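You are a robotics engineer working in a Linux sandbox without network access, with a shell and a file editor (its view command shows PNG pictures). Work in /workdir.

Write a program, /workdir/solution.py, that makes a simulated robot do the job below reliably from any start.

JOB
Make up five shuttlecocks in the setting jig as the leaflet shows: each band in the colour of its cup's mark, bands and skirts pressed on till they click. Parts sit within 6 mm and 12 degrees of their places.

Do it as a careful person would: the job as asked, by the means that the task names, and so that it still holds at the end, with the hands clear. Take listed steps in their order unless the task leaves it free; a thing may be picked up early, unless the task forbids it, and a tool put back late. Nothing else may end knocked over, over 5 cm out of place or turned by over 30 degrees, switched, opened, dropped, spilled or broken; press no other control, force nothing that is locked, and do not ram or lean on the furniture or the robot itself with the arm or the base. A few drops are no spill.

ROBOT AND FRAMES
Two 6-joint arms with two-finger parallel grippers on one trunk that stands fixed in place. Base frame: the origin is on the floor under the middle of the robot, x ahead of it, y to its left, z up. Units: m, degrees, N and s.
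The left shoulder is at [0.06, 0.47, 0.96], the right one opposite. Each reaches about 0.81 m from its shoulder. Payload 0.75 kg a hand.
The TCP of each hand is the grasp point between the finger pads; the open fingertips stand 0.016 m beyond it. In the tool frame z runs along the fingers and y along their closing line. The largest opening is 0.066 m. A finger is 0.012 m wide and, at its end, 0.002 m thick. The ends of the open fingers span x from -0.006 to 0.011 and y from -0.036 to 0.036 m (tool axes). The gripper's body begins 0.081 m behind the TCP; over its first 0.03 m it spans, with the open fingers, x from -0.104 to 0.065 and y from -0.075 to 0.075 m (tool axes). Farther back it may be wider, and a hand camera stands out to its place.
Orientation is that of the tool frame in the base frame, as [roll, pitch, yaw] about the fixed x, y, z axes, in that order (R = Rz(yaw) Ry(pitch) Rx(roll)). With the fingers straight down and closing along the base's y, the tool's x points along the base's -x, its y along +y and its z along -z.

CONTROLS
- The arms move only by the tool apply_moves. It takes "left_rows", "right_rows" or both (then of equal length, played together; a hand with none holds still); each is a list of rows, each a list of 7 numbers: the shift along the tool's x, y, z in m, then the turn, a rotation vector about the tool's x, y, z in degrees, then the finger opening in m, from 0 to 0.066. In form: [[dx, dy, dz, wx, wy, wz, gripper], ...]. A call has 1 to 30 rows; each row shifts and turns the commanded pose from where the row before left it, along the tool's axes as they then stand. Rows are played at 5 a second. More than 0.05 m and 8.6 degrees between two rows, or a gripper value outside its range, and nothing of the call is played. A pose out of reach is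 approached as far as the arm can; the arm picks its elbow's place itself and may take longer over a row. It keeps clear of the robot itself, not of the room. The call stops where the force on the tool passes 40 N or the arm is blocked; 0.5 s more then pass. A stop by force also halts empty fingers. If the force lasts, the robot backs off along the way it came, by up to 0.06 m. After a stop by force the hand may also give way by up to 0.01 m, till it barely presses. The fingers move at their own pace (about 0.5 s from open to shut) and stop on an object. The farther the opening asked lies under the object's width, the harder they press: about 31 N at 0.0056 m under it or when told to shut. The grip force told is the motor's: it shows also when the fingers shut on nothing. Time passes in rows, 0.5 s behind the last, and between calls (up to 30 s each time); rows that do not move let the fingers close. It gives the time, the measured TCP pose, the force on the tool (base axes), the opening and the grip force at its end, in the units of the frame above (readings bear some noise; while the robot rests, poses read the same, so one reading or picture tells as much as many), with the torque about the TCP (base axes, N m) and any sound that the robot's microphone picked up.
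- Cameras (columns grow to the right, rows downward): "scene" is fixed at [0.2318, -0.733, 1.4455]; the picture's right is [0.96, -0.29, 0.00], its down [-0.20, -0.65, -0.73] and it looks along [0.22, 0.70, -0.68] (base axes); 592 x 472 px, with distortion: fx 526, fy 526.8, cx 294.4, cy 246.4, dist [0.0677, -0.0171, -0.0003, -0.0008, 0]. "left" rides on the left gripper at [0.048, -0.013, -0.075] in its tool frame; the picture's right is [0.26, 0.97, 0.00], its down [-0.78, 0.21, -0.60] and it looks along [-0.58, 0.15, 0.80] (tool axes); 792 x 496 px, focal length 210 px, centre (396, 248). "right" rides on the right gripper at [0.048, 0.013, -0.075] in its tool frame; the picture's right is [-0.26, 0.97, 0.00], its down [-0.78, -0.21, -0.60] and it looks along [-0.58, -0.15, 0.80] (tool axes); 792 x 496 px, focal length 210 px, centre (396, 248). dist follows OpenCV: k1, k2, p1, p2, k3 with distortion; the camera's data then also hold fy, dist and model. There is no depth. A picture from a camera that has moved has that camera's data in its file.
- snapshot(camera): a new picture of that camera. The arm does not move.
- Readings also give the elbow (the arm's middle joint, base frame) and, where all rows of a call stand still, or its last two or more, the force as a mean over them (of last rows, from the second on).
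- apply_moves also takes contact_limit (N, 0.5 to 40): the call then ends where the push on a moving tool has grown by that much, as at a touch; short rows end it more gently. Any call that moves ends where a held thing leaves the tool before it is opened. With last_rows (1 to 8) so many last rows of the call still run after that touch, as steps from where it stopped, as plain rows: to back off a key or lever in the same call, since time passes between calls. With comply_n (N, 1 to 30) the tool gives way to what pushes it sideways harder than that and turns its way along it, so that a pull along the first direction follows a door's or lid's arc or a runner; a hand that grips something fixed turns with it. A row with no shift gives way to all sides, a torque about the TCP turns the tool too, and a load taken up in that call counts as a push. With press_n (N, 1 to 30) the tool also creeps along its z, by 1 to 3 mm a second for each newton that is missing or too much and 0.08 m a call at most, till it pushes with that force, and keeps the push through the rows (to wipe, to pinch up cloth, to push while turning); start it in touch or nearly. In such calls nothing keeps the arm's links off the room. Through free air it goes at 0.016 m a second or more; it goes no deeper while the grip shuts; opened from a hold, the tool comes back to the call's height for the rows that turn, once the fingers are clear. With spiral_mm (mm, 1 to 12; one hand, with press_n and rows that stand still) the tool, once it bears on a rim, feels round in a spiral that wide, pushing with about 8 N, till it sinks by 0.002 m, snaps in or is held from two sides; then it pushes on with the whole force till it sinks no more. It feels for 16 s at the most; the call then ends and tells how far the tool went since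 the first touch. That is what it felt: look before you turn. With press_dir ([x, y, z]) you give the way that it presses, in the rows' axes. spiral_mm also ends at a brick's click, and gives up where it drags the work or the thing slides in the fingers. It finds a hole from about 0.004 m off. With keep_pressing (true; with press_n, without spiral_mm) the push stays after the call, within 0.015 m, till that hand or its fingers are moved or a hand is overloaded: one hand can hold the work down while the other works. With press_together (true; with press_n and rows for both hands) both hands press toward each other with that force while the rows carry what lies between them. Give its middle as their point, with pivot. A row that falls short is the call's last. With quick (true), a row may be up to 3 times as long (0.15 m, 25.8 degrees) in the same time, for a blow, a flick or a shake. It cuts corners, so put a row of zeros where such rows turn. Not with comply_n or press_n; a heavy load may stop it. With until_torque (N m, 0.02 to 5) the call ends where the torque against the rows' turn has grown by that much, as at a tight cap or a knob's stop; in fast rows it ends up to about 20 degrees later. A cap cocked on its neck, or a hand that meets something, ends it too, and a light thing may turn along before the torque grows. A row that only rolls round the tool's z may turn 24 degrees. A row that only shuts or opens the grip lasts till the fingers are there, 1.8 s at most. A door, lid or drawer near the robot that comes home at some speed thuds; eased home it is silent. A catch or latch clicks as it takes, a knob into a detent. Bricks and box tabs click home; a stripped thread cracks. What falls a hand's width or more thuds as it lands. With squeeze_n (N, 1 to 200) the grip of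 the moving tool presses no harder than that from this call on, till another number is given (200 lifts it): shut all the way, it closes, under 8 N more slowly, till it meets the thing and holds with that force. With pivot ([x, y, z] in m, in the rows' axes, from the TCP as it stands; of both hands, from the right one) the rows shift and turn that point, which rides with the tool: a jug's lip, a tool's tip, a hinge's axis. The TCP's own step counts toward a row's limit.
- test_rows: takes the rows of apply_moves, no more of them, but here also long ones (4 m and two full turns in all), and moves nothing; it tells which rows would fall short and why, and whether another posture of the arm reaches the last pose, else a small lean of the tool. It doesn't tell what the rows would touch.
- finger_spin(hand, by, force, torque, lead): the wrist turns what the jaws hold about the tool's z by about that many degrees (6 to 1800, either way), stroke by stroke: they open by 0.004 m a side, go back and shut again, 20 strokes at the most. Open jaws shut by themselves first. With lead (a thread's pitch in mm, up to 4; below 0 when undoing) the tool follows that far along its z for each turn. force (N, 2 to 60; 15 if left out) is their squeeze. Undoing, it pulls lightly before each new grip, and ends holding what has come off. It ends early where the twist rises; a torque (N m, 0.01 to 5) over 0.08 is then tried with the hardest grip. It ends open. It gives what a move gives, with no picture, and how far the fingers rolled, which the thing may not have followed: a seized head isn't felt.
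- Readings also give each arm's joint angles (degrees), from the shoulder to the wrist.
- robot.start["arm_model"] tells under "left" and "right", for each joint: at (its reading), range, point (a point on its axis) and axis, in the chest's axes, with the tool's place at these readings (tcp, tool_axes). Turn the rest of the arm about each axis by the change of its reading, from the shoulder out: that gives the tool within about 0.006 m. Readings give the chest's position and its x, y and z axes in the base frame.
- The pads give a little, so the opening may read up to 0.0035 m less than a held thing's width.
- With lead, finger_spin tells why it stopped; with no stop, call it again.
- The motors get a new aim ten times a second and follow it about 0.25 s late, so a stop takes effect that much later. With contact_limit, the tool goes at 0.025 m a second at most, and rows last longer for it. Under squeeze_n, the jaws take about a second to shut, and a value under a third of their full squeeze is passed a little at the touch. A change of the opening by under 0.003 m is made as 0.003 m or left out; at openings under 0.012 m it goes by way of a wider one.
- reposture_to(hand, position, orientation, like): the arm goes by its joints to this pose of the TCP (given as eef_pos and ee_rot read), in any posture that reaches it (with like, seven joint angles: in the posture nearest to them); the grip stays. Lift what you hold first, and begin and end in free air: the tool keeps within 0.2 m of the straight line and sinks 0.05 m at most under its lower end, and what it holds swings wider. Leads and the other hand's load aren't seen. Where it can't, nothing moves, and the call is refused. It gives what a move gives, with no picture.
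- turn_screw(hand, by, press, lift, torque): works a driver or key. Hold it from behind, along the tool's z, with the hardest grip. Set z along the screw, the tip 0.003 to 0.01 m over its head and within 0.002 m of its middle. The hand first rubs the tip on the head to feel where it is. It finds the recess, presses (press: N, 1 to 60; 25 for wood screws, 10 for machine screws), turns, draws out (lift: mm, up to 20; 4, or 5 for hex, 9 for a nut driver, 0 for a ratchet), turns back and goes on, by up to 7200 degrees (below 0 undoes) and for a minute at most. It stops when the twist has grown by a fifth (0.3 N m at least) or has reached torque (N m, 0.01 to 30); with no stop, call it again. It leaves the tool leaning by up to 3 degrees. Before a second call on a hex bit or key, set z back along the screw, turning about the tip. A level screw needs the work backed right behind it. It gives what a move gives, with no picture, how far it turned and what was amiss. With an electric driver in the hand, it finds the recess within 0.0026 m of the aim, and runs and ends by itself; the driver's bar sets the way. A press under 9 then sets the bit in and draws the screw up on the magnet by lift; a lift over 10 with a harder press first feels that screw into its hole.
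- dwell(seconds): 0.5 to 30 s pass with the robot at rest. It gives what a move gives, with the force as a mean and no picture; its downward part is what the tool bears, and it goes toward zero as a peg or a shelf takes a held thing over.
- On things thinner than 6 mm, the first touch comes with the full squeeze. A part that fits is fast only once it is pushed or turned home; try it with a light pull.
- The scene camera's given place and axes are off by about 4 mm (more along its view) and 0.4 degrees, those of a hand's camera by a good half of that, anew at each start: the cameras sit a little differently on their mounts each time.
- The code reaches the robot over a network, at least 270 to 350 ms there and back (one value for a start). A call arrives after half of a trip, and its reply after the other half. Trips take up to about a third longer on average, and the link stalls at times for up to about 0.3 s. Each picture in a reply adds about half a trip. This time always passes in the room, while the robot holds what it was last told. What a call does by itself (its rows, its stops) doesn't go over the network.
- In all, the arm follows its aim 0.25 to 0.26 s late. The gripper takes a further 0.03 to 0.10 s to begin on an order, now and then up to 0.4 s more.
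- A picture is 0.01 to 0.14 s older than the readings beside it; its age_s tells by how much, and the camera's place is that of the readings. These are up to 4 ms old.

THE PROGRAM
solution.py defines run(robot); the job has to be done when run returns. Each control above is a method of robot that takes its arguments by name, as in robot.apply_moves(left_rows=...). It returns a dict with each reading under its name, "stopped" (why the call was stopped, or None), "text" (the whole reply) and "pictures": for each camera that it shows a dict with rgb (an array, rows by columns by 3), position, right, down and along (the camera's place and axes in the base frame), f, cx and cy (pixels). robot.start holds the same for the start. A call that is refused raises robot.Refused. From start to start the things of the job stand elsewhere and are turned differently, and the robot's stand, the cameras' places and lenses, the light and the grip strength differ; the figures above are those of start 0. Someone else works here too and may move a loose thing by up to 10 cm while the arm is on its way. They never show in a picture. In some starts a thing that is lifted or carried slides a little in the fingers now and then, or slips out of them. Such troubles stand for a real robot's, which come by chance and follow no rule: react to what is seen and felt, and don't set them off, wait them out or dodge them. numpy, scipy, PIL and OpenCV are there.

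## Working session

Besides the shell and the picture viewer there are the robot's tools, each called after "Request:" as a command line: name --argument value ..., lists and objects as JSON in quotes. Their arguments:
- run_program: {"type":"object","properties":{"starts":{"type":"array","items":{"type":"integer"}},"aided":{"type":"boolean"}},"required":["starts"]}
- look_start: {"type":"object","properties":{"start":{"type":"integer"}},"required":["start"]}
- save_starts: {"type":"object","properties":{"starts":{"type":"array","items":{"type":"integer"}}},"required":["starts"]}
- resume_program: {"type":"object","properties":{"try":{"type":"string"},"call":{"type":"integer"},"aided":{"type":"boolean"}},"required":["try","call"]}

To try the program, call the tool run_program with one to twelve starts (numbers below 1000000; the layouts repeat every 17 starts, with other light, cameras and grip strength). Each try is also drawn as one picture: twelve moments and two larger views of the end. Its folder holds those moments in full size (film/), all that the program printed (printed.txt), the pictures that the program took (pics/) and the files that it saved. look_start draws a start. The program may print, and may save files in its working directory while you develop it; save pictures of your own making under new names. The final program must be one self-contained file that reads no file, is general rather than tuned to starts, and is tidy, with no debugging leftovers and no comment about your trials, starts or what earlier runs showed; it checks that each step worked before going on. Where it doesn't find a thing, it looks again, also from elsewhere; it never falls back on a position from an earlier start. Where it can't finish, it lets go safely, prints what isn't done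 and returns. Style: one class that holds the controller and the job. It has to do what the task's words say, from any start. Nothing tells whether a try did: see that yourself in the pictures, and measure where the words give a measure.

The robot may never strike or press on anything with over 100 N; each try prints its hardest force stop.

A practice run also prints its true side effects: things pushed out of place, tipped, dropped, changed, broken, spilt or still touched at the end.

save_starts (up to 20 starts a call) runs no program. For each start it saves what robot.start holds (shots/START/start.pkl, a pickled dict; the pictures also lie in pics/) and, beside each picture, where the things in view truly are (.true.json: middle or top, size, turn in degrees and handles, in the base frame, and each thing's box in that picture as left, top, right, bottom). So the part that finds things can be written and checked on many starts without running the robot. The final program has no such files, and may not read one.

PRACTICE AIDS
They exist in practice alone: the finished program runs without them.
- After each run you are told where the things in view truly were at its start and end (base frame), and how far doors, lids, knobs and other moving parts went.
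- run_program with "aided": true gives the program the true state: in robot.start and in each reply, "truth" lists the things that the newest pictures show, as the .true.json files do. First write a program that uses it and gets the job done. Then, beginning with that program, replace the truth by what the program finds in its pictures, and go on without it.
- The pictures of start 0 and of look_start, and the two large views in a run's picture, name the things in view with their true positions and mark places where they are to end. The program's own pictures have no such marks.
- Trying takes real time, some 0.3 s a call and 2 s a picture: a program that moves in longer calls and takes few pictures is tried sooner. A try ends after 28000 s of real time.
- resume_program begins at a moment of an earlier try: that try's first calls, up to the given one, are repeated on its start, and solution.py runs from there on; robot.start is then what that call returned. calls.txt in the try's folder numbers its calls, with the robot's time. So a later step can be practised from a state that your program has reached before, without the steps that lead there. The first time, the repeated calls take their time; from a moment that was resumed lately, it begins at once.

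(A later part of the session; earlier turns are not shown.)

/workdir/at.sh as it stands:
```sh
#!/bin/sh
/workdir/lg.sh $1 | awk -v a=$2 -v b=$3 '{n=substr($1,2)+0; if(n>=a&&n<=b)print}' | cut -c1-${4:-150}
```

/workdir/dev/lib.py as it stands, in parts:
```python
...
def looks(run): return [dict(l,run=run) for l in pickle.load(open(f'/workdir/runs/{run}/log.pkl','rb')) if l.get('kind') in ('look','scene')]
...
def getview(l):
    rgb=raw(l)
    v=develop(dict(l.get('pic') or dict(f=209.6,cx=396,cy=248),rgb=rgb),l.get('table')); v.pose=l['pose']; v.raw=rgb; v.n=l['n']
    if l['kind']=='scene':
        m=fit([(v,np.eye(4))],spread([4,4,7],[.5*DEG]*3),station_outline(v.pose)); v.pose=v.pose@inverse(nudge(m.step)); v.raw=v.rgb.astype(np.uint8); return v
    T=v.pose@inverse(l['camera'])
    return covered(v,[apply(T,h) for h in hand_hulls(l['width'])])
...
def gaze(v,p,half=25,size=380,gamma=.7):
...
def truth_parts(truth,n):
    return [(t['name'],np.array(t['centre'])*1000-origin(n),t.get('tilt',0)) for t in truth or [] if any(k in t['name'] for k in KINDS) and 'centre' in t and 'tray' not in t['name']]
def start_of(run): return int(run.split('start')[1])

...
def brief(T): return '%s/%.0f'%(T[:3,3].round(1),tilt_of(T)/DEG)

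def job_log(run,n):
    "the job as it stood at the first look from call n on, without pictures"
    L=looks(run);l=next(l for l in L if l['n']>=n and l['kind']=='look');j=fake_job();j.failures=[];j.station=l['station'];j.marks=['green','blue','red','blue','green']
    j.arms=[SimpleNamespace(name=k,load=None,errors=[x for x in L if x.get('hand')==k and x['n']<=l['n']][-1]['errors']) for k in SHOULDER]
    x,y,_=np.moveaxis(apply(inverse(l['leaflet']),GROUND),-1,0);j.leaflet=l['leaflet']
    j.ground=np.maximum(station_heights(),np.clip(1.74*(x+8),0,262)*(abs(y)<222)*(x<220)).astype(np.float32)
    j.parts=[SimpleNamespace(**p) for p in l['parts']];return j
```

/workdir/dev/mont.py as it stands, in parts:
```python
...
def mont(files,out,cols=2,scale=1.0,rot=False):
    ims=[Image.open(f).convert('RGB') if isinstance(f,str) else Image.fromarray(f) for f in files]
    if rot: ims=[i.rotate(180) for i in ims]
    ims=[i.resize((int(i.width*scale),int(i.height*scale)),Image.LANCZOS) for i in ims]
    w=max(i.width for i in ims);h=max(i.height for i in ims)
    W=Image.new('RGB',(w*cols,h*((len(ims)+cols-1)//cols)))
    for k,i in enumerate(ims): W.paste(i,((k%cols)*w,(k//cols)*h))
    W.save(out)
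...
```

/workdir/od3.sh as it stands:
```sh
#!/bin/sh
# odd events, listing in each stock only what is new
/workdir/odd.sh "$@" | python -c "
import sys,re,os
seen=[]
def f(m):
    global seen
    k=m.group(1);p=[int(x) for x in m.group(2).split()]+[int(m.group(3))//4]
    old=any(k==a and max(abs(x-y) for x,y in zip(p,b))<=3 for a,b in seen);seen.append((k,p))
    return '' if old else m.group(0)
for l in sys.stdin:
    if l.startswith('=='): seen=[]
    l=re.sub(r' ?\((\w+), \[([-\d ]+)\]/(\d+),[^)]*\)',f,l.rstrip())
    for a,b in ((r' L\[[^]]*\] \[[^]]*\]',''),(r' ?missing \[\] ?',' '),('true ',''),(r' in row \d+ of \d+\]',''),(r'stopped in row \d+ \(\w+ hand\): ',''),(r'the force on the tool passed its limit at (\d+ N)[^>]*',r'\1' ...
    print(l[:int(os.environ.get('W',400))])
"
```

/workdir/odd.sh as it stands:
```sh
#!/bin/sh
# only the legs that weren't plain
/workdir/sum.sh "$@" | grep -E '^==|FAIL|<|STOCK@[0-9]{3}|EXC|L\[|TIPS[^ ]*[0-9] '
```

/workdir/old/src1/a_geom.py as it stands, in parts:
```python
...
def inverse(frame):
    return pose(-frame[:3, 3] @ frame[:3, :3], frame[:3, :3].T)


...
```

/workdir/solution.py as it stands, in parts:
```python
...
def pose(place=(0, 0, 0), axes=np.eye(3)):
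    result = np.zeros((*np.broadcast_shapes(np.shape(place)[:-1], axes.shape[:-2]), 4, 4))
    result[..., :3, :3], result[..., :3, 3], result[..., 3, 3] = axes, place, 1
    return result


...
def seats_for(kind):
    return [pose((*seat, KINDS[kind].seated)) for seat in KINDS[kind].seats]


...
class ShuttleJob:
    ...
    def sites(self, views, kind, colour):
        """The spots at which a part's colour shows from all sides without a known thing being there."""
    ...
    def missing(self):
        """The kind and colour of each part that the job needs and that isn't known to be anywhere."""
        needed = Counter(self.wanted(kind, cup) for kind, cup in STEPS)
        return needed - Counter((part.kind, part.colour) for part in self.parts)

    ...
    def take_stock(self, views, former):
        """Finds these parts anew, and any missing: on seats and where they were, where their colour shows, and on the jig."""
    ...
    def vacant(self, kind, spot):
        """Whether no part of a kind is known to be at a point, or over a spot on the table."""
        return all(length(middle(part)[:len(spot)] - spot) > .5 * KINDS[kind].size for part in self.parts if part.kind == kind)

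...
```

```bash
cd /workdir; W=330 ./od3.sh 030_start144 | tail -32; cat dev/v1.py dev/v2.py; sed -n 1,80p dev/lib.py
```

```text
== 030_start144
36 L cork [0 216 6] g0 >0 <53 DROPPED> FAILED S@90 (cork, [35 191 22]/176, [-0 0 0]/180)
187 L cork [35 191 22]/176 g146 >[49 -92 18] q0.5 SLID P-7.0/1 FAILED T[-21.5 22.5 -1.4]/87 S@251 (cork, [26 -69 11]/90, [-0 0 1]/87)
364 L cork [0 120 6] g8 >1 <375 DROPPED> FAILED S@409 (cork, [32 -79 24]/164, [-0 1 -0]/87)
436 R cork [0 72 6] g8 >2 <449 DROPPED> FAILED S@484 
510 R cork [0 24 6] g0 >3 <522 DROPPED> FAILED S@563 (cork, [7 20 10]/47, [0 0 0]/46)
622 R cork [27 -68 14]/102 g85 >[131 -231 12] <632 DROPPED> FAILED S@666 (cork, [81 -199 21]/178, [-0 -0 0]/180)
666 R cork [81 -199 21]/178 g146 >[57 -388 12] q0.4 P-0.9/3 ok T[-1. -0.7 0.1]/84
725 L band blue [0 -74 16] g21 >1 <738 DROPPED> FAILED S@776 (band, [104 59 8]/0, [0 0 0]/0)
776 L band blue [104 59 8] g8 >1 q0.7 P6.3/3 q0.7 P-0.7/18! ok
821 R band red [0 -266 16] g8 >2 <835 DROPPED> FAILED S@870 (band, [130 -31 8]/0)
870 R band red [130 -31 8] g8 >2 q0.6 <903 40 N> P-0.2/27 ok TIPS0.3/27 R16 FAILED T[1. 0. 0.1]/179 S@960 (band, [130 20 25]/0, [1 0 0]/179) TIPS0.3/27 R15 FAILED T[0. 0. 0.1]/178 S@1016 
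1016 R band red [130 20 30]/180 g117 <1024 178 N> FAILED <1025 None [heard: thud]> S@1060 no-band S@1123 no-band S@1193 no-band S@1256 no-band S@1319 no-band EXC
from lib import *
ims=[]
for a in sys.argv[1:]:
    run,ns=a.split(':')
    L={l['n']:l for l in looks(run)}
    for n in map(int,ns.split(',')):
        im=raw(L[n]).copy(); cv2.putText(im,'%s %d'%(run,n),(5,20),0,.6,(255,255,0)); ims.append(cv2.resize(im,(600,376)))
        print(n,[(t[0],t[1].round(),t[2]) for t in truth_parts(L[n]['truth'],start_of(run)) if os.environ.get('K','zz') in t[0]])
mont(ims,'/workdir/pics/a.png',2)
from lib import *
# overlay of a part at a pose: run:n,n kind colour x y z
ims=[]
kind,col=sys.argv[2],sys.argv[3]; T=pose([float(x) for x in sys.argv[4:7]])
run,ns=sys.argv[1].split(':'); L={l['n']:l for l in looks(run)}
for n in map(int,ns.split(',')):
    j=job_log(run,n); v=getview(L[n]); p=SimpleNamespace(kind=kind,colour=None if col=='-' else col,pose=T,cup=None); m=j.recheck([v],p)
    ims+=[gaze(v,centre(p),25,300)[0],overlay(v,T,kind,p.colour,300,'%d q%.2f/%d'%(n,m.quality,m.shown))]
mont(ims,'/workdir/pics/a.png',4)
import pickle,glob,time,sys,json,os
_src=''.join(open(f).read() for f in sorted(glob.glob('/workdir/src/[a-y]_*.py')));open('/tmp/all.py','w').write(_src);exec(compile(_src,'/tmp/all.py','exec'))
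sys.path.insert(0,'/workdir/dev'); from mont import mont
from PIL import Image
np.set_printoptions(suppress=True,linewidth=250,precision=2)
def looks(run): return [dict(l,run=run) for l in pickle.load(open(f'/workdir/runs/{run}/log.pkl','rb')) if l.get('kind') in ('look','scene')]
import functools
@functools.lru_cache(None)
def picmap(run):
    ns=[int(x.split()[0]) for x in open(f'/workdir/runs/{run}/calls.txt') if 'snapshot' in x]
    fs=sorted((f for f in glob.glob(f'/workdir/runs/{run}/pics/*.png') if not os.path.basename(f).startswith('000')),key=lambda f:int(os.path.basename(f).split('_')[0]))
    return dict(zip(ns,fs))
def raw(l):
    f=glob.glob(f"/workdir/runs/{l['run']}/p{l['n']:04d}.*") or [picmap(l['run'])[l['n']]]
    return np.array(Image.open(f[0]).convert('RGB'))
def getview(l):
    rgb=raw(l)
    v=develop(dict(l.get('pic') or dict(f=209.6,cx=396,cy=248),rgb=rgb),l.get('table')); v.pose=l['pose']; v.raw=rgb; v.n=l['n']
    if l['kind']=='scene':
        m=fit([(v,np.eye(4))],spread([4,4,7],[.5*DEG]*3),station_outline(v.pose)); v.pose=v.pose@inverse(nudge(m.step)); v.raw=v.rgb.astype(np.uint8); return v
    T=v.pose@inverse(l['camera'])
    return covered(v,[apply(T,h) for h in hand_hulls(l['width'])])
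def side_view(v,xy,zr=(-5,35),hw=22,res=.1):
    "resample on the vertical plane through xy facing the camera"
    e=v.pose[:3,3];d=unit(np.r_[xy-e[:2],0]);t=np.cross(d,UP)
    Z,U=np.mgrid[zr[1]:zr[0]:-res,-hw:hw:res]
    P=np.r_[xy,0]+U[...,None]*t+Z[...,None]*UP
    uv=project(v,apply(inverse(v.pose),P)).astype(np.float32)
    return cv2.remap(v.raw,uv,None,cv2.INTER_CUBIC)
def gaze(v,p,half=25,size=380,gamma=.7):
    "virtual camera looking at p; returns image and projector"
    e=v.pose[:3,3];z=unit(p-e);x=unit(np.cross(z,UP));y=np.cross(z,x);k=size/2/half*length(p-e)
    B,A=np.mgrid[:size,:size]-(size-1)/2
    P=e+100*(z+A[...,None]/k*x+B[...,None]/k*y)
    im=cv2.remap(v.raw,project(v,apply(inverse(v.pose),P)).astype(np.float32),None,cv2.INTER_CUBIC)
    im=(255*(im/255)**gamma).astype(np.uint8)
    def pr(Q):
        Q=Q-e; return np.stack([Q@x/(Q@z),Q@y/(Q@z)],-1)*k+(size-1)/2
    return im,pr
def ring(r,z,n=48): a=np.arange(n)*2*np.pi/n; return np.c_[r*np.cos(a),r*np.sin(a),np.full(n,z)]
def dots(im,uv,c=(255,0,0),r=1):
    for u in uv: cv2.circle(im,tuple(int(round(x*8)) for x in np.clip(u,-5000,5000)),int(r*8),c,-1,cv2.LINE_AA,3)

def overlay(v,T,kind,colour=None,size=260,text=''):
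    im,pr=gaze(v,apply(T,(0,0,KINDS[kind].height/2)),22 if kind in('cork','band') else 50,size)
    e=part_outline(kind,colour)(v,inverse(v.pose)@T)
    if len(e.pixels)>4:
        off,found=find_edges(v,e,2);P=apply(T,e.points);good=found&(abs(off)<1.5*e.sigma)
        dots(im,pr(P[good]),(255,255,0),.8);dots(im,pr(P[~good]),(255,0,255),.8)
    cv2.putText(im,text,(3,13),0,.42,(255,255,0)); return im
ORG={0:(385,0),11:(385,0),3:(435,50),7:(435,50),13:(435,50),16:(435,50),6:(335,-100)}
def origin(n): return np.array([*ORG.get(n%17,(335,-50)),740.])
def scene(n):
    p=pickle.load(open(f'/workdir/shots/{n}/start.pkl','rb'))['pictures']['scene'];v=develop(p)
    v.pose=pose(np.array(p['position'])*1000-origin(n),np.array([p[a] for a in('right','down','along')]).T);v.raw=v.rgb.astype(np.uint8);return v

def fake_job():
    j=ShuttleJob.__new__(ShuttleJob); j.ground=station_heights(); j.parts=[]; j.marks=[]; j.leaflet=None; return j
def truth_parts(truth,n):
    return [(t['name'],np.array(t['centre'])*1000-origin(n),t.get('tilt',0)) for t in truth or [] if any(k in t['name'] for k in KINDS) and 'centre' in t and 'tray' not in t['name']]
def start_of(run): return int(run.split('start')[1])

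def centre(p): return apply(p.pose,KINDS[p.kind].height/2*UP)
def surveyed(run):
    L=looks(run); return L[[l['kind'] for l in L].index('look'):]

def job_at(run,n):
    "the job as it stood at the first look from call n on"
    L=looks(run);l=next(l for l in L if l['n']>=n and l['kind']=='look');j=fake_job();j.failures=[];j.station=l['station'];j.marks=['green','blue','red','blue','green']
    j.arms=[SimpleNamespace(name=k,errors=[x for x in L if x.get('hand')==k and x['n']<=l['n']][-1]['errors']) for k in SHOULDER]
    j.find_surroundings([getview(x) for x in surveyed(run) if x['n']<=34]);j.parts=[SimpleNamespace(**p) for p in l['parts']];return j
def brief(T): return '%s/%.0f'%(T[:3,3].round(1),tilt_of(T)/DEG)

def job_log(run,n):
    "the job as it stood at the first look from call n on, without pictures"
    L=looks(run);l=next(l for l in L if l['n']>=n and l['kind']=='look');j=fake_job();j.failures=[];j.station=l['station'];j.marks=['green','blue','red','blue','green']
    j.arms=[SimpleNamespace(name=k,load=None,errors=[x for x in L if x.get('hand')==k and x['n']<=l['n']][-1]['errors']) for k in SHOULDER]
    x,y,_=np.moveaxis(apply(inverse(l['leaflet']),GROUND),-1,0);j.leaflet=l['leaflet']
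    j.ground=np.maximum(station_heights(),np.clip(1.74*(x+8),0,262)*(abs(y)<222)*(x<220)).astype(np.float32)
    j.parts=[SimpleNamespace(**p) for p in l['parts']];return j
```

```bash
cd /workdir/dev; export OMP_NUM_THREADS=1; cat > b4.py <<'E'
from lib import *
ims=[]
L={l['n']:l for l in looks('030_start144')}
for ns,p in (((772,774,776),(104,59,11)),((866,868,870),(130,-31,11))):
    for n in ns:
        v=getview(L[n]); im=gaze(v,np.array(p,float),20,400)[0]; cv2.putText(im,str(n),(3,13),0,.5,(255,255,0)); ims.append(im)
mont(ims,'/workdir/pics/a.png',3)
E
python b4.py
```

```text
(no output)
```

View /workdir/pics/a.png

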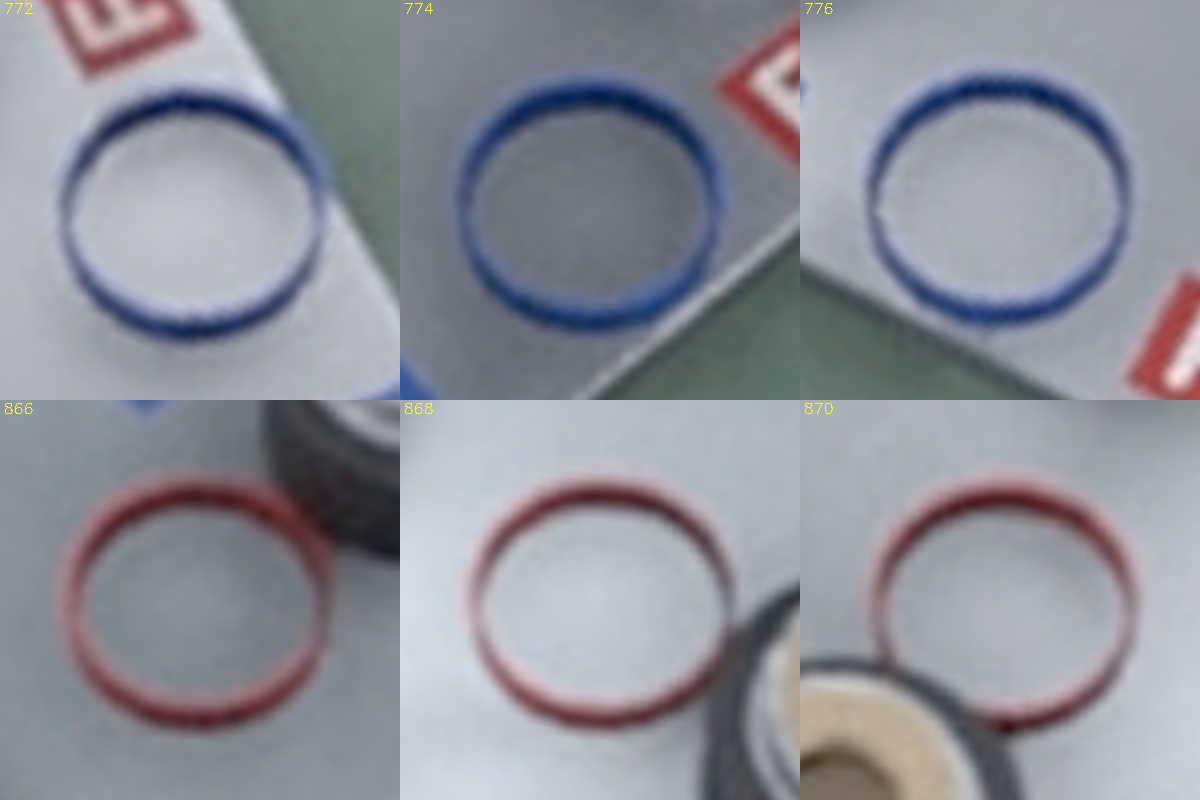

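```bash
cd /workdir; cat > dev/b5.py <<'E'
import re,sys,glob
for f in sorted(glob.glob('/workdir/runs/0[23]*/log.txt')):
    if not any(a in f for a in sys.argv[1:]): continue
    L=[re.sub(r'\s+',' ',l).replace('[ ','[') for l in open(f)]
    cur=None
    for i,l in enumerate(L):
        if ' PICK ' in l and 'FAILED' not in l: cur=l if ' band ' in l else None; seq=[]
        if cur and re.search(r'\] PUT \d',l): seq=[];on=True
        m=re.search(r'push (\d+) z ([\d.]+)',l)
        if m and cur: seq.append((int(m.group(1)),float(m.group(2))))
        if cur and ' PRESS ' in l and 'TIPS' not in l:
            ab=float(re.search(r'above (\S+)',l).group(1))
            stray=not re.search(r'\[0\. -\d+\. 16\.\]',cur)
            if seq and max(s[0] for s in seq)>3 and (stray or 'False' in l or '024' in f):
                z0=seq[-1][1]-ab
                nxt=next((x for x in L[i:] if 'HOME' in x or ' PICK ' in x),'')
                print(f.split('/')[3][:3]+f.split('start')[1][:3],cur.split()[0],'S' if stray else '-','g'+cur.split('grasp ')[1].split()[0],' '.join('%d:%.1f'%(p,z-z0) for p,z in seq if p>0),'!' if 'True' in l else 'no',nxt.split('/')[-1] if 'HOME' in nxt else '')
            seq=[]
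E
python dev/b5.py 024_ | head -12; python dev/b5.py 022_ 023_ 025_ 026_ 027_ 028_ 029_ 030_
```

```text
024102 [64] - g27 1:5.6 3:1.8 1:1.3 3:1.1 6:-0.3 ! 
024102 [321] - g21 1:0.7 3:0.3 6:0.1 9:0.4 12:-1.0 ! 
024102 [350] - g27 1:5.0 1:3.1 1:0.5 1:0.6 3:0.5 6:0.4 9:-0.6 ! 
024102 [383] - g8 1:2.8 1:0.6 1:0.7 3:0.7 6:0.4 9:-0.1 12:-0.3 15:-0.6 18:-2.6 ! 
024102 [417] - g0 1:5.7 3:1.3 1:1.4 3:0.9 6:1.1 9:-0.5 ! 
024103 [104] S g0 1:4.6 1:2.6 1:0.9 1:0.9 3:0.6 6:0.7 9:0.7 12:-0.8 ! 
024103 [422] - g8 1:2.5 1:2.4 3:2.1 6:1.7 9:0.6 ! 
024103 [450] - g0 1:-3.2 1:-3.3 3:-3.4 6:-4.1 6:-4.0 9:-4.0 12:-4.0 15:-4.2 18:-4.2 21:-4.2 24:-4.0 27:-4.0 no [508] HOME R9 ok 
024103 [508] - g0 1:2.9 3:2.9 6:3.1 9:3.0 12:2.1 ! 
024105 [74] - g21 1:4.6 1:2.8 1:1.4 1:0.9 3:0.5 6:0.2 9:0.0 12:-0.2 15:-0.9 ! 
024105 [393] - g21 1:5.0 1:3.3 1:2.2 1:1.0 1:0.5 3:0.3 6:-0.2 9:-0.5 12:-0.6 15:-1.7 ! 
024105 [457] S g21 1:4.5 1:4.0 3:-0.1 1:-0.2 3:-0.2 6:-0.3 9:-0.6 12:-0.7 15:-1.6 ! 
02270/ [98] S g0 1:2.2 1:1.1 3:1.1 6:1.1 9:0.9 12:0.9 15:1.1 18:-0.8 18:-0.8 21:-0.8 24:-0.8 27:-0.9 no [168] HOME L2 FAILED 
02270/ [823] S g0 1:3.7 1:1.3 1:-0.8 3:-0.9 6:-0.8 9:-0.9 12:-1.6 12:-1.7 15:-1.7 18:-1.8 21:-1.8 24:-1.8 27:-1.2 no 180 
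02274/ [453] S g15 1:-0.9 3:-0.7 6:-0.8 9:-0.9 12:-2.1 ! 
02275/ [105] S g15 1:0.6 3:0.5 6:0.4 9:0.1 12:-0.3 15:-1.1 ! 
02281/ [908] S g21 1:2.5 1:1.0 1:0.2 1:0.2 3:-0.1 6:-0.2 9:-0.4 12:-0.6 15:-0.8 18:-1.8 ! 
02284/ [176] S g8 1:1.7 1:1.2 3:1.4 6:1.3 9:1.4 12:1.0 15:1.2 18:0.4 18:0.3 21:-2.4 21:-2.9 24:-2.7 27:-3.0 no [238] HOME L8 FAILED 
028119 [266] S g27 1:3.0 1:1.2 1:0.9 3:0.8 6:0.9 9:0.7 12:0.5 15:0.4 18:-2.4 ! 
028120 [126] S g8 1:1.5 3:1.5 6:1.5 9:1.6 12:1.6 15:0.9 15:0.8 18:-0.4 18:-0.7 21:-0.8 24:-0.7 27:-0.6 no 180 
028120 [372] S g8 1:5.1 3:2.3 1:1.6 3:1.7 6:1.4 9:1.5 12:0.4 ! 
028122 [191] S g21 1:2.5 1:0.4 1:-0.4 1:-0.9 3:-0.9 6:-0.7 9:-1.0 12:-1.0 15:-1.1 18:-1.9 18:-2.0 21:-2.4 24:-2.7 27:-4.0 27:-4.1 no 179 
028122 [763] S g27 1:0.9 3:0.6 6:0.4 9:0.1 12:0.0 15:-0.2 18:-1.6 ! 
029126 [630] S g21 1:2.8 1:1.6 1:0.8 1:0.7 3:0.3 6:0.3 9:-0.2 12:-0.4 15:-1.5 ! 
029136 [638] S g8 1:4.5 1:4.1 3:1.7 1:-0.4 3:-0.4 6:-0.6 9:-0.5 12:-0.9 15:-2.5 15:-2.8 18:-2.9 21:-3.0 24:-3.0 27:-3.0 no 1 
029136 [764] S g27 1:4.9 3:2.9 3:1.0 3:0.3 3:0.2 6:-0.3 9:-0.6 12:-0.7 15:-0.8 18:-1.0 21:-1.1 24:-1.1 27:-1.2 no 180 
029136 [1206] S g21 1:3.4 1:0.2 1:0.1 3:0.1 6:-0.3 9:-0.5 12:-0.7 15:-1.0 18:-1.1 21:-1.2 24:-1.2 27:-1.0 no 178 
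029137 [144] S g0 1:0.0 1:-0.9 1:-1.2 3:-1.9 3:-2.2 6:-2.2 9:-2.4 12:-3.6 ! 
029138 [98] S g0 1:1.0 3:1.1 6:1.0 9:0.9 12:0.6 15:-0.7 ! 
029138 [707] S g8 1:4.0 1:1.3 1:1.3 3:1.2 6:1.0 9:1.0 12:-0.3 ! 
029142 [93] S g8 1:1.5 3:1.2 6:1.4 9:1.2 12:1.1 15:0.0 ! 
030139 [181] S g8 1:3.8 3:0.4 1:-0.9 3:-0.9 6:-1.0 9:-1.4 12:-1.3 15:-2.2 15:-2.1 18:-2.4 21:-3.4 21:-3.5 24:-3.6 27:-3.8 no 178 
030139 [436] S g0 1:4.4 1:3.7 1:2.4 1:0.6 1:0.4 3:0.5 6:0.3 9:-0.3 9:-0.4 12:-1.2 ! 
030140 [157] S g21 1:5.1 1:4.1 1:2.6 1:1.3 1:-0.4 1:-0.7 3:-1.0 6:-1.0 9:-1.1 12:-1.1 15:-1.2 18:-1.3 21:-2.1 21:-2.6 24:-2.7 27:-2.8 no [222] HOME L0 FAILED 
030140 [563] S g15 1:1.1 1:1.1 3:0.9 6:0.6 9:-0.7 ! 
030140 [1432] S g21 1:-0.8 3:-0.8 6:-0.8 9:-1.0 12:-1.5 15:-2.3 ! 
030140 [1508] S g8 1:1.4 3:1.1 6:0.9 9:-0.3 ! 
030140 [2031] S g15 1:5.5 1:-0.2 3:-0.3 6:-0.3 9:-0.3 12:-0.3 15:-1.1 15:-1.1 18:-1.1 21:-1.5 24:-1.4 27:-1.6 no [2098] HOME R0 FAILED 
030140 [2485] S g0 1:4.2 1:0.9 3:0.8 6:0.8 9:-0.4 ! 
030141 [164] S g0 1:5.6 1:5.6 3:2.5 1:1.8 3:1.8 6:1.5 9:0.7 ! 
030141 [973] S g27 1:2.4 3:3.0 6:2.6 9:0.9 ! 
030141 [1061] S g8 1:-0.4 3:-0.5 6:-0.5 9:-0.6 12:-0.7 15:-0.9 18:-1.8 18:-1.8 21:-1.8 24:-1.9 27:-1.9 no 179 
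030141 [1319] S g8 1:4.0 1:2.3 1:1.1 1:1.1 3:0.9 6:0.8 9:0.3 12:0.2 15:-1.1 ! 
030144 [157] S g0 1:0.5 3:0.4 6:0.3 9:0.2 12:0.1 15:-1.2 ! 
030144 [776] S g8 1:5.6 3:3.2 1:1.0 3:0.7 6:0.6 9:0.4 12:0.3 15:0.2 18:-1.2 ! 
030144 [870] S g8 1:0.6 3:0.5 6:0.4 9:0.4 12:0.3 15:0.2 18:-0.3 21:-0.4 24:-0.4 27:-0.2 no 179 
030146 [128] S g0 1:4.8 3:2.3 1:2.1 3:2.1 6:2.0 9:1.7 12:1.2 15:0.7 18:-1.5 ! 
030147 [171] S g8 1:3.0 1:0.9 1:-0.1 1:-0.1 3:-0.3 6:-0.2 9:-0.3 12:-0.3 15:-0.4 18:-0.9 21:-2.0 21:-2.2 24:-2.3 27:-2.2 no [239] HOME L0 FAILED 
030147 [422] S g0 1:6.7 1:6.2 3:4.1 3:2.3 3:1.9 6:1.5 9:0.1 ! 
030149 [187] S g8 1:1.8 1:0.3 1:0.3 3:0.1 6:-0.4 9:-1.5 9:-1.5 12:-1.7 15:-3.1 ! 
```

```bash
cd /workdir; grep -o -H "^\[[0-9]*\].*passed its limit at [0-9]* N" runs/*/log.txt | sed 's/TEXT.*limit at//; s/runs\///; s/\/log.txt//' | awk '{if($2>=48)print}' | tr '\n' ';'; echo; grep -c "passed its limit" runs/024*/log.txt; grep -h "PICK .* band .*\[130" runs/*/log.txt | cut -c1-110; grep -h "PICK .* band" runs/*/log.txt | wc -l
```

```text
022_start75:[633]  51 N;022_start75:[804]  53 N;030_start144:[1024]  178 N;
runs/024_start102/log.txt:0
runs/024_start103/log.txt:0
runs/024_start105/log.txt:0
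runs/024_start108/log.txt:0
runs/024_start109/log.txt:1
runs/024_start111/log.txt:0
runs/024_start115/log.txt:0
runs/024_start118/log.txt:0
[278] PICK right band red [130.  20.  25.]/0 grasp 63 q [  29.   74.   51.   71.   69. -116.]
[349] PICK left band red [130.  20.  25.]/0 grasp 63 q [ -55.   74.   50.   81.   55. -115.]
[544] PICK left band red [130.  20.  25.]/0 grasp 63 q [ -53.   68.   63.   95.   43. -123.]
[702] PICK left band red [130.  20.  25.]/0 grasp 63 q [-28.  66.  68. -98.  38. 129.]
[1137] PICK right band red [130.  20.  25.]/0 grasp 63 q [ 61.  78.  42. -77.  53. 110.]
[358] PICK left band green [130.  188.   30.7]/180 grasp 117 q [ -46.   72.   56.   69.   74. -125.]
[316] PICK right band green [130.  188.   30.7]/180 grasp 117 q [ 63.  79.  40. -90.  25. 101.]
[365] PICK left band green [130.  188.   30.7]/180 grasp 117 q [-19.  72.  56. -63.  82. 128.]
[415] PICK left band green [130.  188.   30.7]/180 grasp 117 q [-19.  60.  82. -83.  62. 137.]
[472] PICK right band green [130.  188.   30.7]/180 grasp 117 q [ 63.  79.  40. -90.  25. 101.]
[1782] PICK right band blue [130.  -64.   30.7]/180 grasp 117 q [  22.   74.   51.   62.   83. -125.]
[1987] PICK right band blue [130.  -64.   30.7]/180 grasp 117 q [  22.   74.   51.   62.   83. -125.]
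[2187] PICK right band blue [130.  -64.   30.7]/180 grasp 117 q [  22.   74.   51.   62.   83. -125.]
[2424] PICK right band blue [130.  -64.   30.7]/180 grasp 117 q [  22.   74.   51.   62.   83. -125.]
[1061] PICK right band red [130.7 -30.6   8.1]/0 grasp 8 q [ 42.  63.  54.   6.  56. -43.]
[1220] PICK right band red [130.   20.   30.7]/180 grasp 117 q [  30.   72.   56.   74.   64. -120.]
[870] PICK right band red [130.2 -31.1   8.1]/0 grasp 8 q [ 40.  63.  53.  11.  59. -45.]
[1016] PICK right band red [130.   20.   30.7]/180 grasp 117 q [ 64.  79.  39. -61.  78. 116.]
[349] PICK left band green [130.  188.   30.7]/180 grasp 117 q [ -50.   73.   53.   58.   83. -125.]
400
```

```bash
cd /workdir; W=300 ./od3.sh 030_start140 030_start147 030_start141
```

```text
== 030_start140
72 R band green [0 -122 16] g8 >[57 75 -0] <86 DROPPED> FAILED S@120 (band, [42 -80 0]/0)
120 R band green [42 -80 0] g8 FAILED S@157 (band, [64 -45 0]/0)
157 L band green [64 -45 0] g21 >0 q0.7 P-2.4/27 ok TIPS-1.3/27 L0 FAILED S@256 (band, [130 188 25]/0) TIPS-1.0/27 L0 FAILED S@316 
316 R band green [130 188 30]/180 g117 FAILED S@365 
365 L band green [130 188 30]/180 g117 <378 40 N> FAILED S@415 
415 L band green [130 188 30]/180 g117 <430 None [the left wrist leant on something, up to 5 N]> <431 None [the left wrist leant on something, up to 7 N]> <432 None [the left wrist leant on something, up to 6 N]> <433 None [the left wrist leant on something, up to 6 N]> <434 None [the left wrist lea
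472 R band green [130 188 30]/180 g117 >[59 -102 12] <485 40 N> FAILED >[59 -400 12] q0.8 P0.9/3 FAILED S@536 (band, [69 -395 0]/0)
706 L cork [0 168 6] g8 >1 <717 DROPPED> FAILED T[0. 0. 4.3]/17 S@754 (cork, [129 108 13]/19, [-0 -0 0]/17)
785 R cork [0 72 6] g8 >2 <797 DROPPED> FAILED T[0. 0. 0.3]/4 S@832 (cork, [130 20 8]/0, [0 0 0]/4)
832 R cork [0 24 6] g0 >3 <843 DROPPED> FAILED T[-27. 24. 0.3]/0 S@879 (cork, [109 384 35]/150)
916 L cork [109 384 35]/150 g117 FAILED S@954 (cork, [107 387 30]/163)
954 L cork [107 387 30]/163 g160 <966 40 N> FAILED S@1002 (cork, [102 -40 8]/0, [0 0 0]/0)
1032 L band blue [0 -74 16] g27 FAILED S@1110 
1110 L band blue [0 -74 16] g27 FAILED S@1144 
1144 L band blue [0 -74 16] g27 FAILED <1195 40 N> S@1229 (band, [4 -70 14]/39, [-0 0 0]/42)
1229 R band blue [4 -70 14]/39 g27 >1 <1245 DROPPED> FAILED S@1280 (band, [26 -29 0]/0, [0 -0 0]/0)
1280 L band blue [26 -29 0] g27 FAILED S@1347 
1347 L band blue [26 -29 0] g21 FAILED <1405 None [heard: thud]> S@1432 
1461 R band red [0 -266 16] g8 >2 <1474 DROPPED> FAILED S@1508 (band, [74 -175 0]/0, [-0 -0 0]/0)
1532 R band blue [0 -218 16] g0 >3 <1542 DROPPED> FAILED S@1576 (band, [114 -87 19]/89)
1576 R band blue [114 -87 19]/89 g100 >[138 -238 12] q0.5 P-2.3/3 FAILED S@1638 (band, [131 -227 0]/0)
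1638 R band blue [131 -227 0] g0 >3 q0.6 SLID P-3.8/1 ok TIPS-0.6/27 R0 FAILED S@1725 (band, [130 -64 25]/0) TIPS-1.2/27 R0 FAILED S@1782 
1782 R band blue [130 -64 30]/180 g117 >[57 -322 12] q0.7 SLID P-5.3/0 FAILED S@1845 (band, [59 -349 0]/0)
1845 R band blue [59 -349 0] g0 >3 q0.4 SLID P-4.2/3 ok TIPS-0.8/27 R0 FAILED S@1932 TIPS0.6/27 R15 FAILED S@1987 
1987 R band blue [130 -64 30]/180 g117 >[55 -248 12] <1996 the held thing left the tool]> FAILED S@2031 (band, [198 -45 0]/0)
2031 R band blue [198 -45 0] g15 >3 q0.7 P-1.7/27 ok TIPS-1.3/27 R0 FAILED S@2129 TIPS-0.5/27 R0 FAILED T[0. 0. 0.1]/180 S@2187 
2218 R band blue [57 -248 11]/68 g27 <2222 40 N> FAILED S@2255 (band, [60 -251 12]/90)
2284 R band blue [220 -309 0] g0 >3 q0.5 SLID P-3.5/3 ok TIPS0.5/27 R15 FAILED S@2362 TIPS-0.9/27 R0 FAILED S@2424 
2424 R band blue [130 -64 30]/180 g117 >[57 -247 12] q0.8 SLID P3.1/3 FAILED S@2485 (band, [58 -235 0]/0)
2511 R band green [0 -170 16] g0 >4 <2522 DROPPED> FAILED S@2556 (band, [18 -148 15]/55, [-0 -0 0]/126) S@2588 S@2620 S@2652 S@2684 S@2716 EXC
== 030_start147
36 L cork [0 216 6] g0 >0 <48 heard: thud, thud, thud, DROPPED> FAILED S@84 (cork, [107 398 35]/150)
115 L band green [0 -122 16] g27 >0 <127 DROPPED> FAILED S@171 (band, [136 147 8]/0) (cork, [102 391 31]/156)
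171 L band green [136 147 8] g8 >0 q0.7 P-2.2/27 ok TIPS-1.0/27 L0 FAILED S@280 (band, [130 188 25]/0) (cork, [106 393 34]/180) TIPS-1.5/27 L0 FAILED S@349 no-cork
349 L band green [130 188 30]/180 g117 >[59 127 12] q0.6 P-0.4/3 FAILED S@422 (band, [62 131 0]/0)
455 L cork [101 392 29]/153 g146 <467 40 N> FAILED S@502 no-cork
502 L skirt [155 308 7] g0 FAILED S@574 no-cork
574 L skirt [200 392 7] g0 FAILED S@610 no-cork
610 L skirt [20 392 7] g0 FAILED S@667 (skirt, [44 439 8]/72) (cork, [188 314 25]/115)
667 L skirt [44 439 8]/72 g33 >0 q0.2 SLID P-0.7/3 q0.1 FAILED S@743 (skirt, [155 263 9]/73, [0 0 0]/73) (cork, [168 473 24]/150)
889 L cork [0 120 6] g8 >1 <905 DROPPED> FAILED T[0. 0. 1.3]/7 S@977 no-cork (cork, [131 104 9]/8, [-0 -0 0]/7)
977 L cork [0 72 6] g21 >2 <988 DROPPED> FAILED T[0. 1. 4.3]/22 S@1060 (cork, [128 24 13]/23, [0 0 -0]/22) (cork, [145 208 22]/90)
1060 R cork [128 24 13]/23 g27 FAILED S@1141 no-cork
1141 R cork [129 24 13]/20 g27 FAILED S@1196 
1266 L cork [190 317 25]/115 g117 FAILED S@1314 (cork, [218 141 19]/115) S@1350 (cork, [237 242 13]/90)
1350 L cork [237 242 13]/90 g100 FAILED S@1399 (cork, [210 147 13]/90) S@1432 (cork, [194 237 24]/150)
1432 L cork [194 237 24]/150 g117 FAILED S@1512 (cork, [137 269 24]/150)
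1512 L cork [137 269 24]/150 g160 FAILED <inspection failed> S@1566 (cone, [127 185 40]/6, [0 0 1]/5)
1603 L cork [168 473 24]/150 g117 FAILED S@1641 (cork, [131 253 24]/150)
1641 L cork [131 253 24]/150 g117 FAILED <inspection failed> S@1704 no-cork
1704 L cone [129 184 41]/9 g0 >0 q0.8 P2.0/3 ok T[1. -1. 0.2]/1 S@1773 (cork, [253 85 24]/150)
1773 L cork [253 85 24]/150 g117 <1795 the held thing left the tool]> FAILED S@1831 (cork, [211 186 22]/180)
1831 L cork [211 186 22]/180 g132 FAILED S@1871 no-cork S@1904 (cork, [219 182 22]/180) EXC
== 030_start141
36 L cork [0 216 6] g0 >0 <49 DROPPED> FAILED T[0. 0. 0.3]/7 S@86 (cork, [130 186 8]/7, [0 0 0]/7)
86 R band green [0 -122 16] g8 >[57 75 -0] <105 DROPPED> FAILED S@139 (band, [38 -81 0]/0)
325 L cork [0 168 6] g8 >1 <335 DROPPED> FAILED S@380 (cork, [86 147 10]/86, [0 0 1]/84)
405 R cork [0 72 6] g8 >2 <424 DROPPED> FAILED S@477 (cork, [12 390 36]/150)
511 L cork [86 147 10]/86 g48 >[-0 24 6] <527 DROPPED> FAILED S@579 (cork, [84 137 9]/83, [0 -0 0]/81) (cork, [18 396 30]/161)
579 L cork [84 137 9]/83 g40 >[0 120 6] q0.8 SLID P-1.6/3 ok T[-1. -1. 0.7]/6
641 L cork [18 396 30]/161 g160 <646 42 N> FAILED S@688 (cork, [100 87 29]/175, [0 0 0]/180)
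688 R cork [100 87 29]/175 g132 >[131 -231 12] <701 DROPPED> FAILED S@742 (cork, [222 -24 26]/171, [-0 -0 -2]/81)
742 R cork [222 -24 26]/171 g146 >[57 -388 12] q0.3 SLID P14.8/3 q0.3 P15.1/3 q0.3 P14.9/3 q0.3 P14.8/3 q0.4 SLID P6.1/3 FAILED S@867 (cork, [84 -365 8]/72, [0 -0 0]/70)
926 L band blue [0 -74 16] g27 <932 40 N> FAILED S@973 (band, [-2 -77 15]/36, [0 0 0]/41)
1006 R band red [0 -266 16] g8 >2 <1019 DROPPED> FAILED S@1061 (band, [130 -30 8]/0)
1061 R band red [130 -30 8] g8 >2 q0.6 P-1.6/27 ok TIPS-0.1/27 R15 FAILED T[0. 0. 0.1]/179 S@1157 (band, [130 20 25]/0, [0 0 0]/179) TIPS-1.1/27 R8 FAILED T[1. 0. 0.1]/179 <1208 None [heard: thud]> S@1220 
1220 R band red [130 20 30]/180 g117 >[55 -173 12] q0.8 P-2.6/3 FAILED S@1319 (band, [53 -165 0]/0, [0 -0 0]/0)
1348 R band blue [0 -218 16] g0 >3 <1358 DROPPED> FAILED S@1399 no-band S@1438 no-band S@1477 no-band S@1516 no-band S@1555 no-band S@1594 no-band EXC
```

```bash
cd /workdir/dev; export OMP_NUM_THREADS=1; K=cone python v1.py 030_start144:1016,1021,1029,1031 2>&1 | cut -c1-400; python - <<'E'
from lib import *
L={l['n']:l for l in looks('030_start144')}
l=L[1021];T=l['pose']@inverse(l['camera']);print(T.round(2))
for n in (1021,1031): print([(t[0][:12],t[1].round(),t[2]) for t in truth_parts(L[n]['truth'],144)])
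E
```

```text
1016 [('setting cone', array([  97., -304.,   15.]), 101), ('setting cone', array([ -40., -321.,   35.]), 0), ('setting cone', array([130., 188.,  77.]), 0), ('setting cone', array([ 219., -272.,   15.]), 101), ('setting cone', array([ 382., -366.,   35.]), 0)]
1021 [('setting cone', array([  97., -304.,   15.]), 101), ('setting cone', array([ -40., -321.,   35.]), 0), ('setting cone', array([130., 188.,  77.]), 0), ('setting cone', array([ 219., -272.,   15.]), 101), ('setting cone', array([ 382., -366.,   35.]), 0)]
Traceback (most recent call last):
  File "/workdir/dev/v1.py", line 7, in <module>
    im=raw(L[n]).copy(); cv2.putText(im,'%s %d'%(run,n),(5,20),0,.6,(255,255,0)); ims.append(cv2.resize(im,(600,376)))
           ~^^^
KeyError: 1029
[[ -0.32   0.41   0.85 120.08]
 [  0.16   0.91  -0.38  22.3 ]
 [ -0.93   0.02  -0.36  62.17]
 [  0.     0.     0.     1.  ]]
[('blank cork', array([ 130., -148.,   20.]), 0), ('setting cone', array([  97., -304.,   15.]), 101), ('setting cone', array([ -40., -321.,   35.]), 0), ('blank cork', array([130., 104.,  20.]), 0), ('setting cone', array([130., 188.,  77.]), 0), ('blank cork', array([130.,  20.,  20.]), 2), ('setting cone', array([ 219., -272.,   15.]), 101), ('blank cork', array([130., -64.,  20.]), 0), ('setting cone', array([ 382., -366.,   35.]), 0), ('green speed ', array([   0., -170.,   19.]), 0), ('glued skirt', array([ 65., 308.,  41.]), 0), ('blue speed b', array([130., 104.,  28.]), 0), ('glued skirt', array([130., 188.,  59.]), 0), ('red speed ba', array([130.,  20.,  28.]), 178), ('glued skirt', array([ 20., 392.,  41.]), 0), ('blue speed b', array([   0., -218.,   19.]), 0)]Traceback (most recent call last):
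  File "<stdin>", line 4, in <module>
KeyError: 1031
```

View /workdir/pics/a.png

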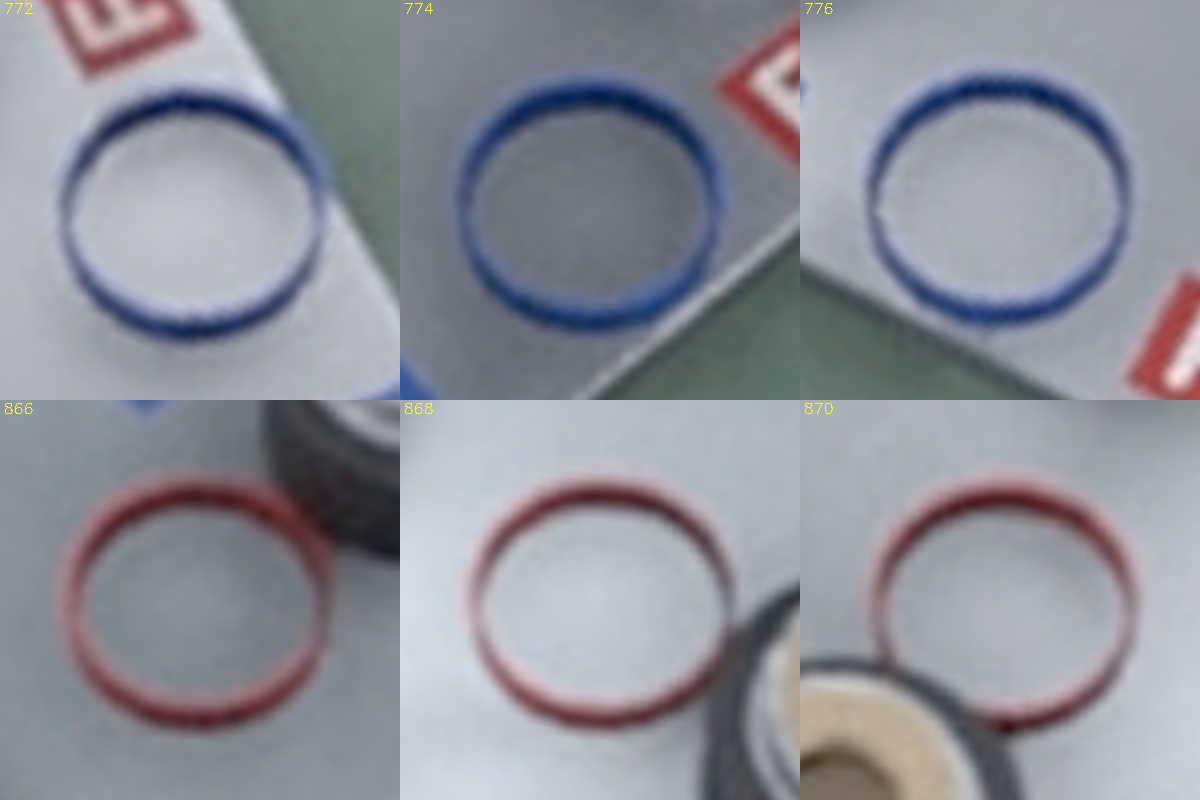

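```bash
cd /workdir/dev; export OMP_NUM_THREADS=1; cat c1.py ed.py; cd ..; W=250 ./od3.sh 030_start146 030_start139 | tail -22; ./at.sh 030_start146 690 722 100 | grep -v " go "
```

```text
from cases import *
from multiprocessing import Pool
C=cases();sel=[c for c in C if (c['what'][0] in sys.argv or str(c['i']) in sys.argv) and c['i'] not in (3,19,34,45,50)]
def one(c):
    j=job_case(c);V=[getview(l) for l in c['looks']];k,col=c['what'];t=time.time();o='%2d t%3d '%(c['i'],c['truth'].get('tilt',0));rng=np.random.default_rng(c['i']);ims=[]
    for views in (V[:-3],V)[:1 if c['i'] in (45,49,50) else 2]:
        S=j.sites(views,k,col);d=[length(s-c['centre'][:2]) for s in S];near=int(np.argmin(d)) if d else -1;ok=d and d[near]<KINDS[k].size*.7
        p=max([j.examine(views,k,col,s) for s in [s for s,e in zip(S,d) if e<KINDS[k].size*.7] or [c['centre'][:2]+rng.uniform(-8,8,2)]],key=lambda p:p.merit)
        o+='| site %s err %4.1f t%3.0f s%.2f '%('%d/%d %2.0f'%(near,len(S),d[near]) if ok else '-/%d   '%len(S),length(centre(p)-c['centre']),tilt_of(p.pose)/DEG,p.sureness)
        if length(centre(p)-c['centre'])>3 or p.sureness<.45: ims+=[overlay(v,p.pose,k,col,200,str(c['i'])) for v in j.facing(views,k,col,centre(p))]
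        F=[j.examine(views,k,col,s) for s,e in list(zip(S,d))[:5] if e>KINDS[k].size*1.2 and os.environ.get('F')]
        F=[f for f in F if f.sureness>.25]
        if F: f=max(F,key=lambda f:f.sureness);o+='F%s s%.2f '%(centre(f)[:2].astype(int),f.sureness)
    return o+' %.0fs'%(time.time()-t),ims
with Pool(2) as P: R=P.map(one,sel)
for o,i in R:
    if i or os.environ.get('V'): print(o)
mont(sum([r[1] for r in R],[]),'/workdir/pics/a.png',5)
def sub(f,a,b):
    s=open(f).read(); assert s.count(a)==1,(f,a,s.count(a)); open(f,'w').write(s.replace(a,b))
== 030_start146
71 R band green [0 -122 16] g8 >[57 75 -0] <90 DROPPED> FAILED S@128 (band, [56 73 0]/0)
160 L skirt [155 308 7] g0 >0 q0.4 SLID P2.4/3 q0.4 SLID q0.4 SLID P1.5/3 q0.5 SLID ok T[1. -1. 1.9]/2 TIPS14.2/0 L1 FAILED T[1. -1. 1.9]/2 S@248 
390 R cork [0 72 6] g15 >2 <401 DROPPED> FAILED T[0. 0. 0.3]/3 S@436 (cork, [130 20 8]/0, [0 0 0]/3)
436 R cork [0 24 6] g0 >3 <450 DROPPED> FAILED S@484 (cork, [62 -23 5]/53, [0 -0 0]/51)
518 R cork [62 -23 5]/53 g15 >4 <531 DROPPED> FAILED S@566 (cork, [81 -68 4]/53, [0 -0 0]/51)
634 R band red [0 -266 16] g8 >2 <647 DROPPED> FAILED S@682 no-band S@714 no-band S@746 no-band S@778 no-band S@810 no-band S@842 no-band EXC
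== 030_start139
36 L cork [0 216 6] g0 >0 <52 DROPPED> FAILED S@89 (cork, [57 186 21]/179, [-0 0 0]/180)
123 L band green [0 -122 16] g21 >0 <137 DROPPED> FAILED S@181 (band, [62 47 0]/0)
181 L band green [62 47 0] g8 >0 q0.7 P-2.8/27 ok TIPS-1.7/27 L8 FAILED T[0. 0. 0.1]/178 S@293 (band, [130 188 25]/0) TIPS-1.9/27 L1 FAILED S@358 
358 L band green [130 188 30]/180 g117 >[59 127 12] q0.7 P-2.9/3 FAILED S@436 (band, [61 129 0]/0)
619 L cork [0 24 6] g21 >2 <634 DROPPED> FAILED T[-1. 0. 7.3]/41 S@679 (cork, [122 16 18]/43, [-0 -0 0]/41) S@720 S@761 S@801 S@842 S@883 EXC
[690] look l survey innov [-0. -0.2 -0. ] [0. 0. 0.] 273 0.70
[692] look l survey innov [0.1 0.1 0.1] [0. -0. 0.] 279 0.78
[694] look l survey innov [0.1 0.2 -0.3] [0. -0. -0.] 265 0.71
[696] look l survey innov [0.1 0.3 0.3] [0. -0. 0.] 301 0.72
[700] look r survey innov [0.1 -0. -0.1] [-0. 0. 0.] 248 0.69
[702] look r survey innov [0. -0. 0.1] [-0. 0. 0.] 137 0.66
[704] look r survey innov [-0.1 0. 0. ] [0. 0. -0.] 224 0.76
[706] look r survey innov [-0.1 -0. -0.1] [-0. 0. -0.] 195 0.84
[708] look r survey innov [-0. 0.2 0.1] [0. -0. -0.] 166 0.84
[708] refine cone [130. 188. 42.]/0 step [-0.2 -0.5 -1.8] [-0.3 0.5] q 0.75/116 true [-0.1 0.3 1.1]/
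[708] refine cork [130. 20. 8.4]/0 step [-0.6 0.8 -0.4] [2.8 3.1] q 0.62/328 true [0. -0.2 0.7]/3
[708] refine cork [130. -64. 8.4]/0 step [-0.5 -0.2 -0.6] [-0.5 4.1] q 0.64/316 true [-0.3 0.1 0.9]/
[708] refine cork [130. -148. 8.4]/0 step [0.1 -0.4 -0.4] [-1.5 1. ] q 0.70/246 true [-0.3 0.1 0.7]/
[710] look r survey innov [-0. 0.3 0.3] [0. -0. 0.] 323 0.88
[712] look r survey innov [0.1 -0. -0. ] [0. -0. -0.] 290 0.88
[714] look r survey innov [0.1 -0.1 0.3] [0. -0.1 -0. ] 283 0.68
[714] STOCK missing [('band', 'red')] []
[714] SURVEY
[720] look l survey innov [-0.1 -0.3 0.3] [-0.1 0. -0. ] 176 0.85
[722] look l survey innov [-0. 0.1 -0.1] [0. -0. -0.] 271 0.69
```

```bash
cd /workdir/dev; export OMP_NUM_THREADS=1; diff <(cat ../src/[a-y]_*.py) <(head -n $(cat ../src/[a-y]_*.py | wc -l) ../solution.py) | cut -c1-160 | head -30; cat > s1.py <<'E'
from lib import *
# offline take_stock: run:from-to
for a in sys.argv[1:]:
    run,r=a.split(':');lo,hi=map(int,r.split('-'))
    L=[l for l in looks(run) if lo<=l['n']<=hi];V=[getview(l) for l in L];j=job_log(run,hi)
    for k in 'skirt','cone':
        if run[:3]=='030':
            for t in truth_parts(L[-1]['truth'],start_of(run)):
                if k=='cone' and k in t[0] and j.vacant(k,t[1][:2]): j.parts.append(SimpleNamespace(kind=k,colour=None,cup=None,pose=pose(t[1]*(1,1,0))))
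            for s in seats_for(k):
                if j.missing()[k,None] and j.vacant(k,s[:2,3]): j.parts.append(SimpleNamespace(kind=k,colour=None,cup=None,pose=s))
    m=j.missing();print(a,m);n=len(j.parts);t=time.time()
    for w in m: print(np.array(j.sites(V,*w))[:5].tolist())
    j.take_stock(V,[]);print([(p.kind,brief(p.pose),round(p.sureness,2)) for p in j.parts[n:]],'%.0fs'%(time.time()-t))
E
python s1.py 030_start146:683-714 030_start141:1400-1438
```

```text
030_start146:683-714 Counter()
[] 0s
030_start141:1400-1438 Counter()
[] 0s
```

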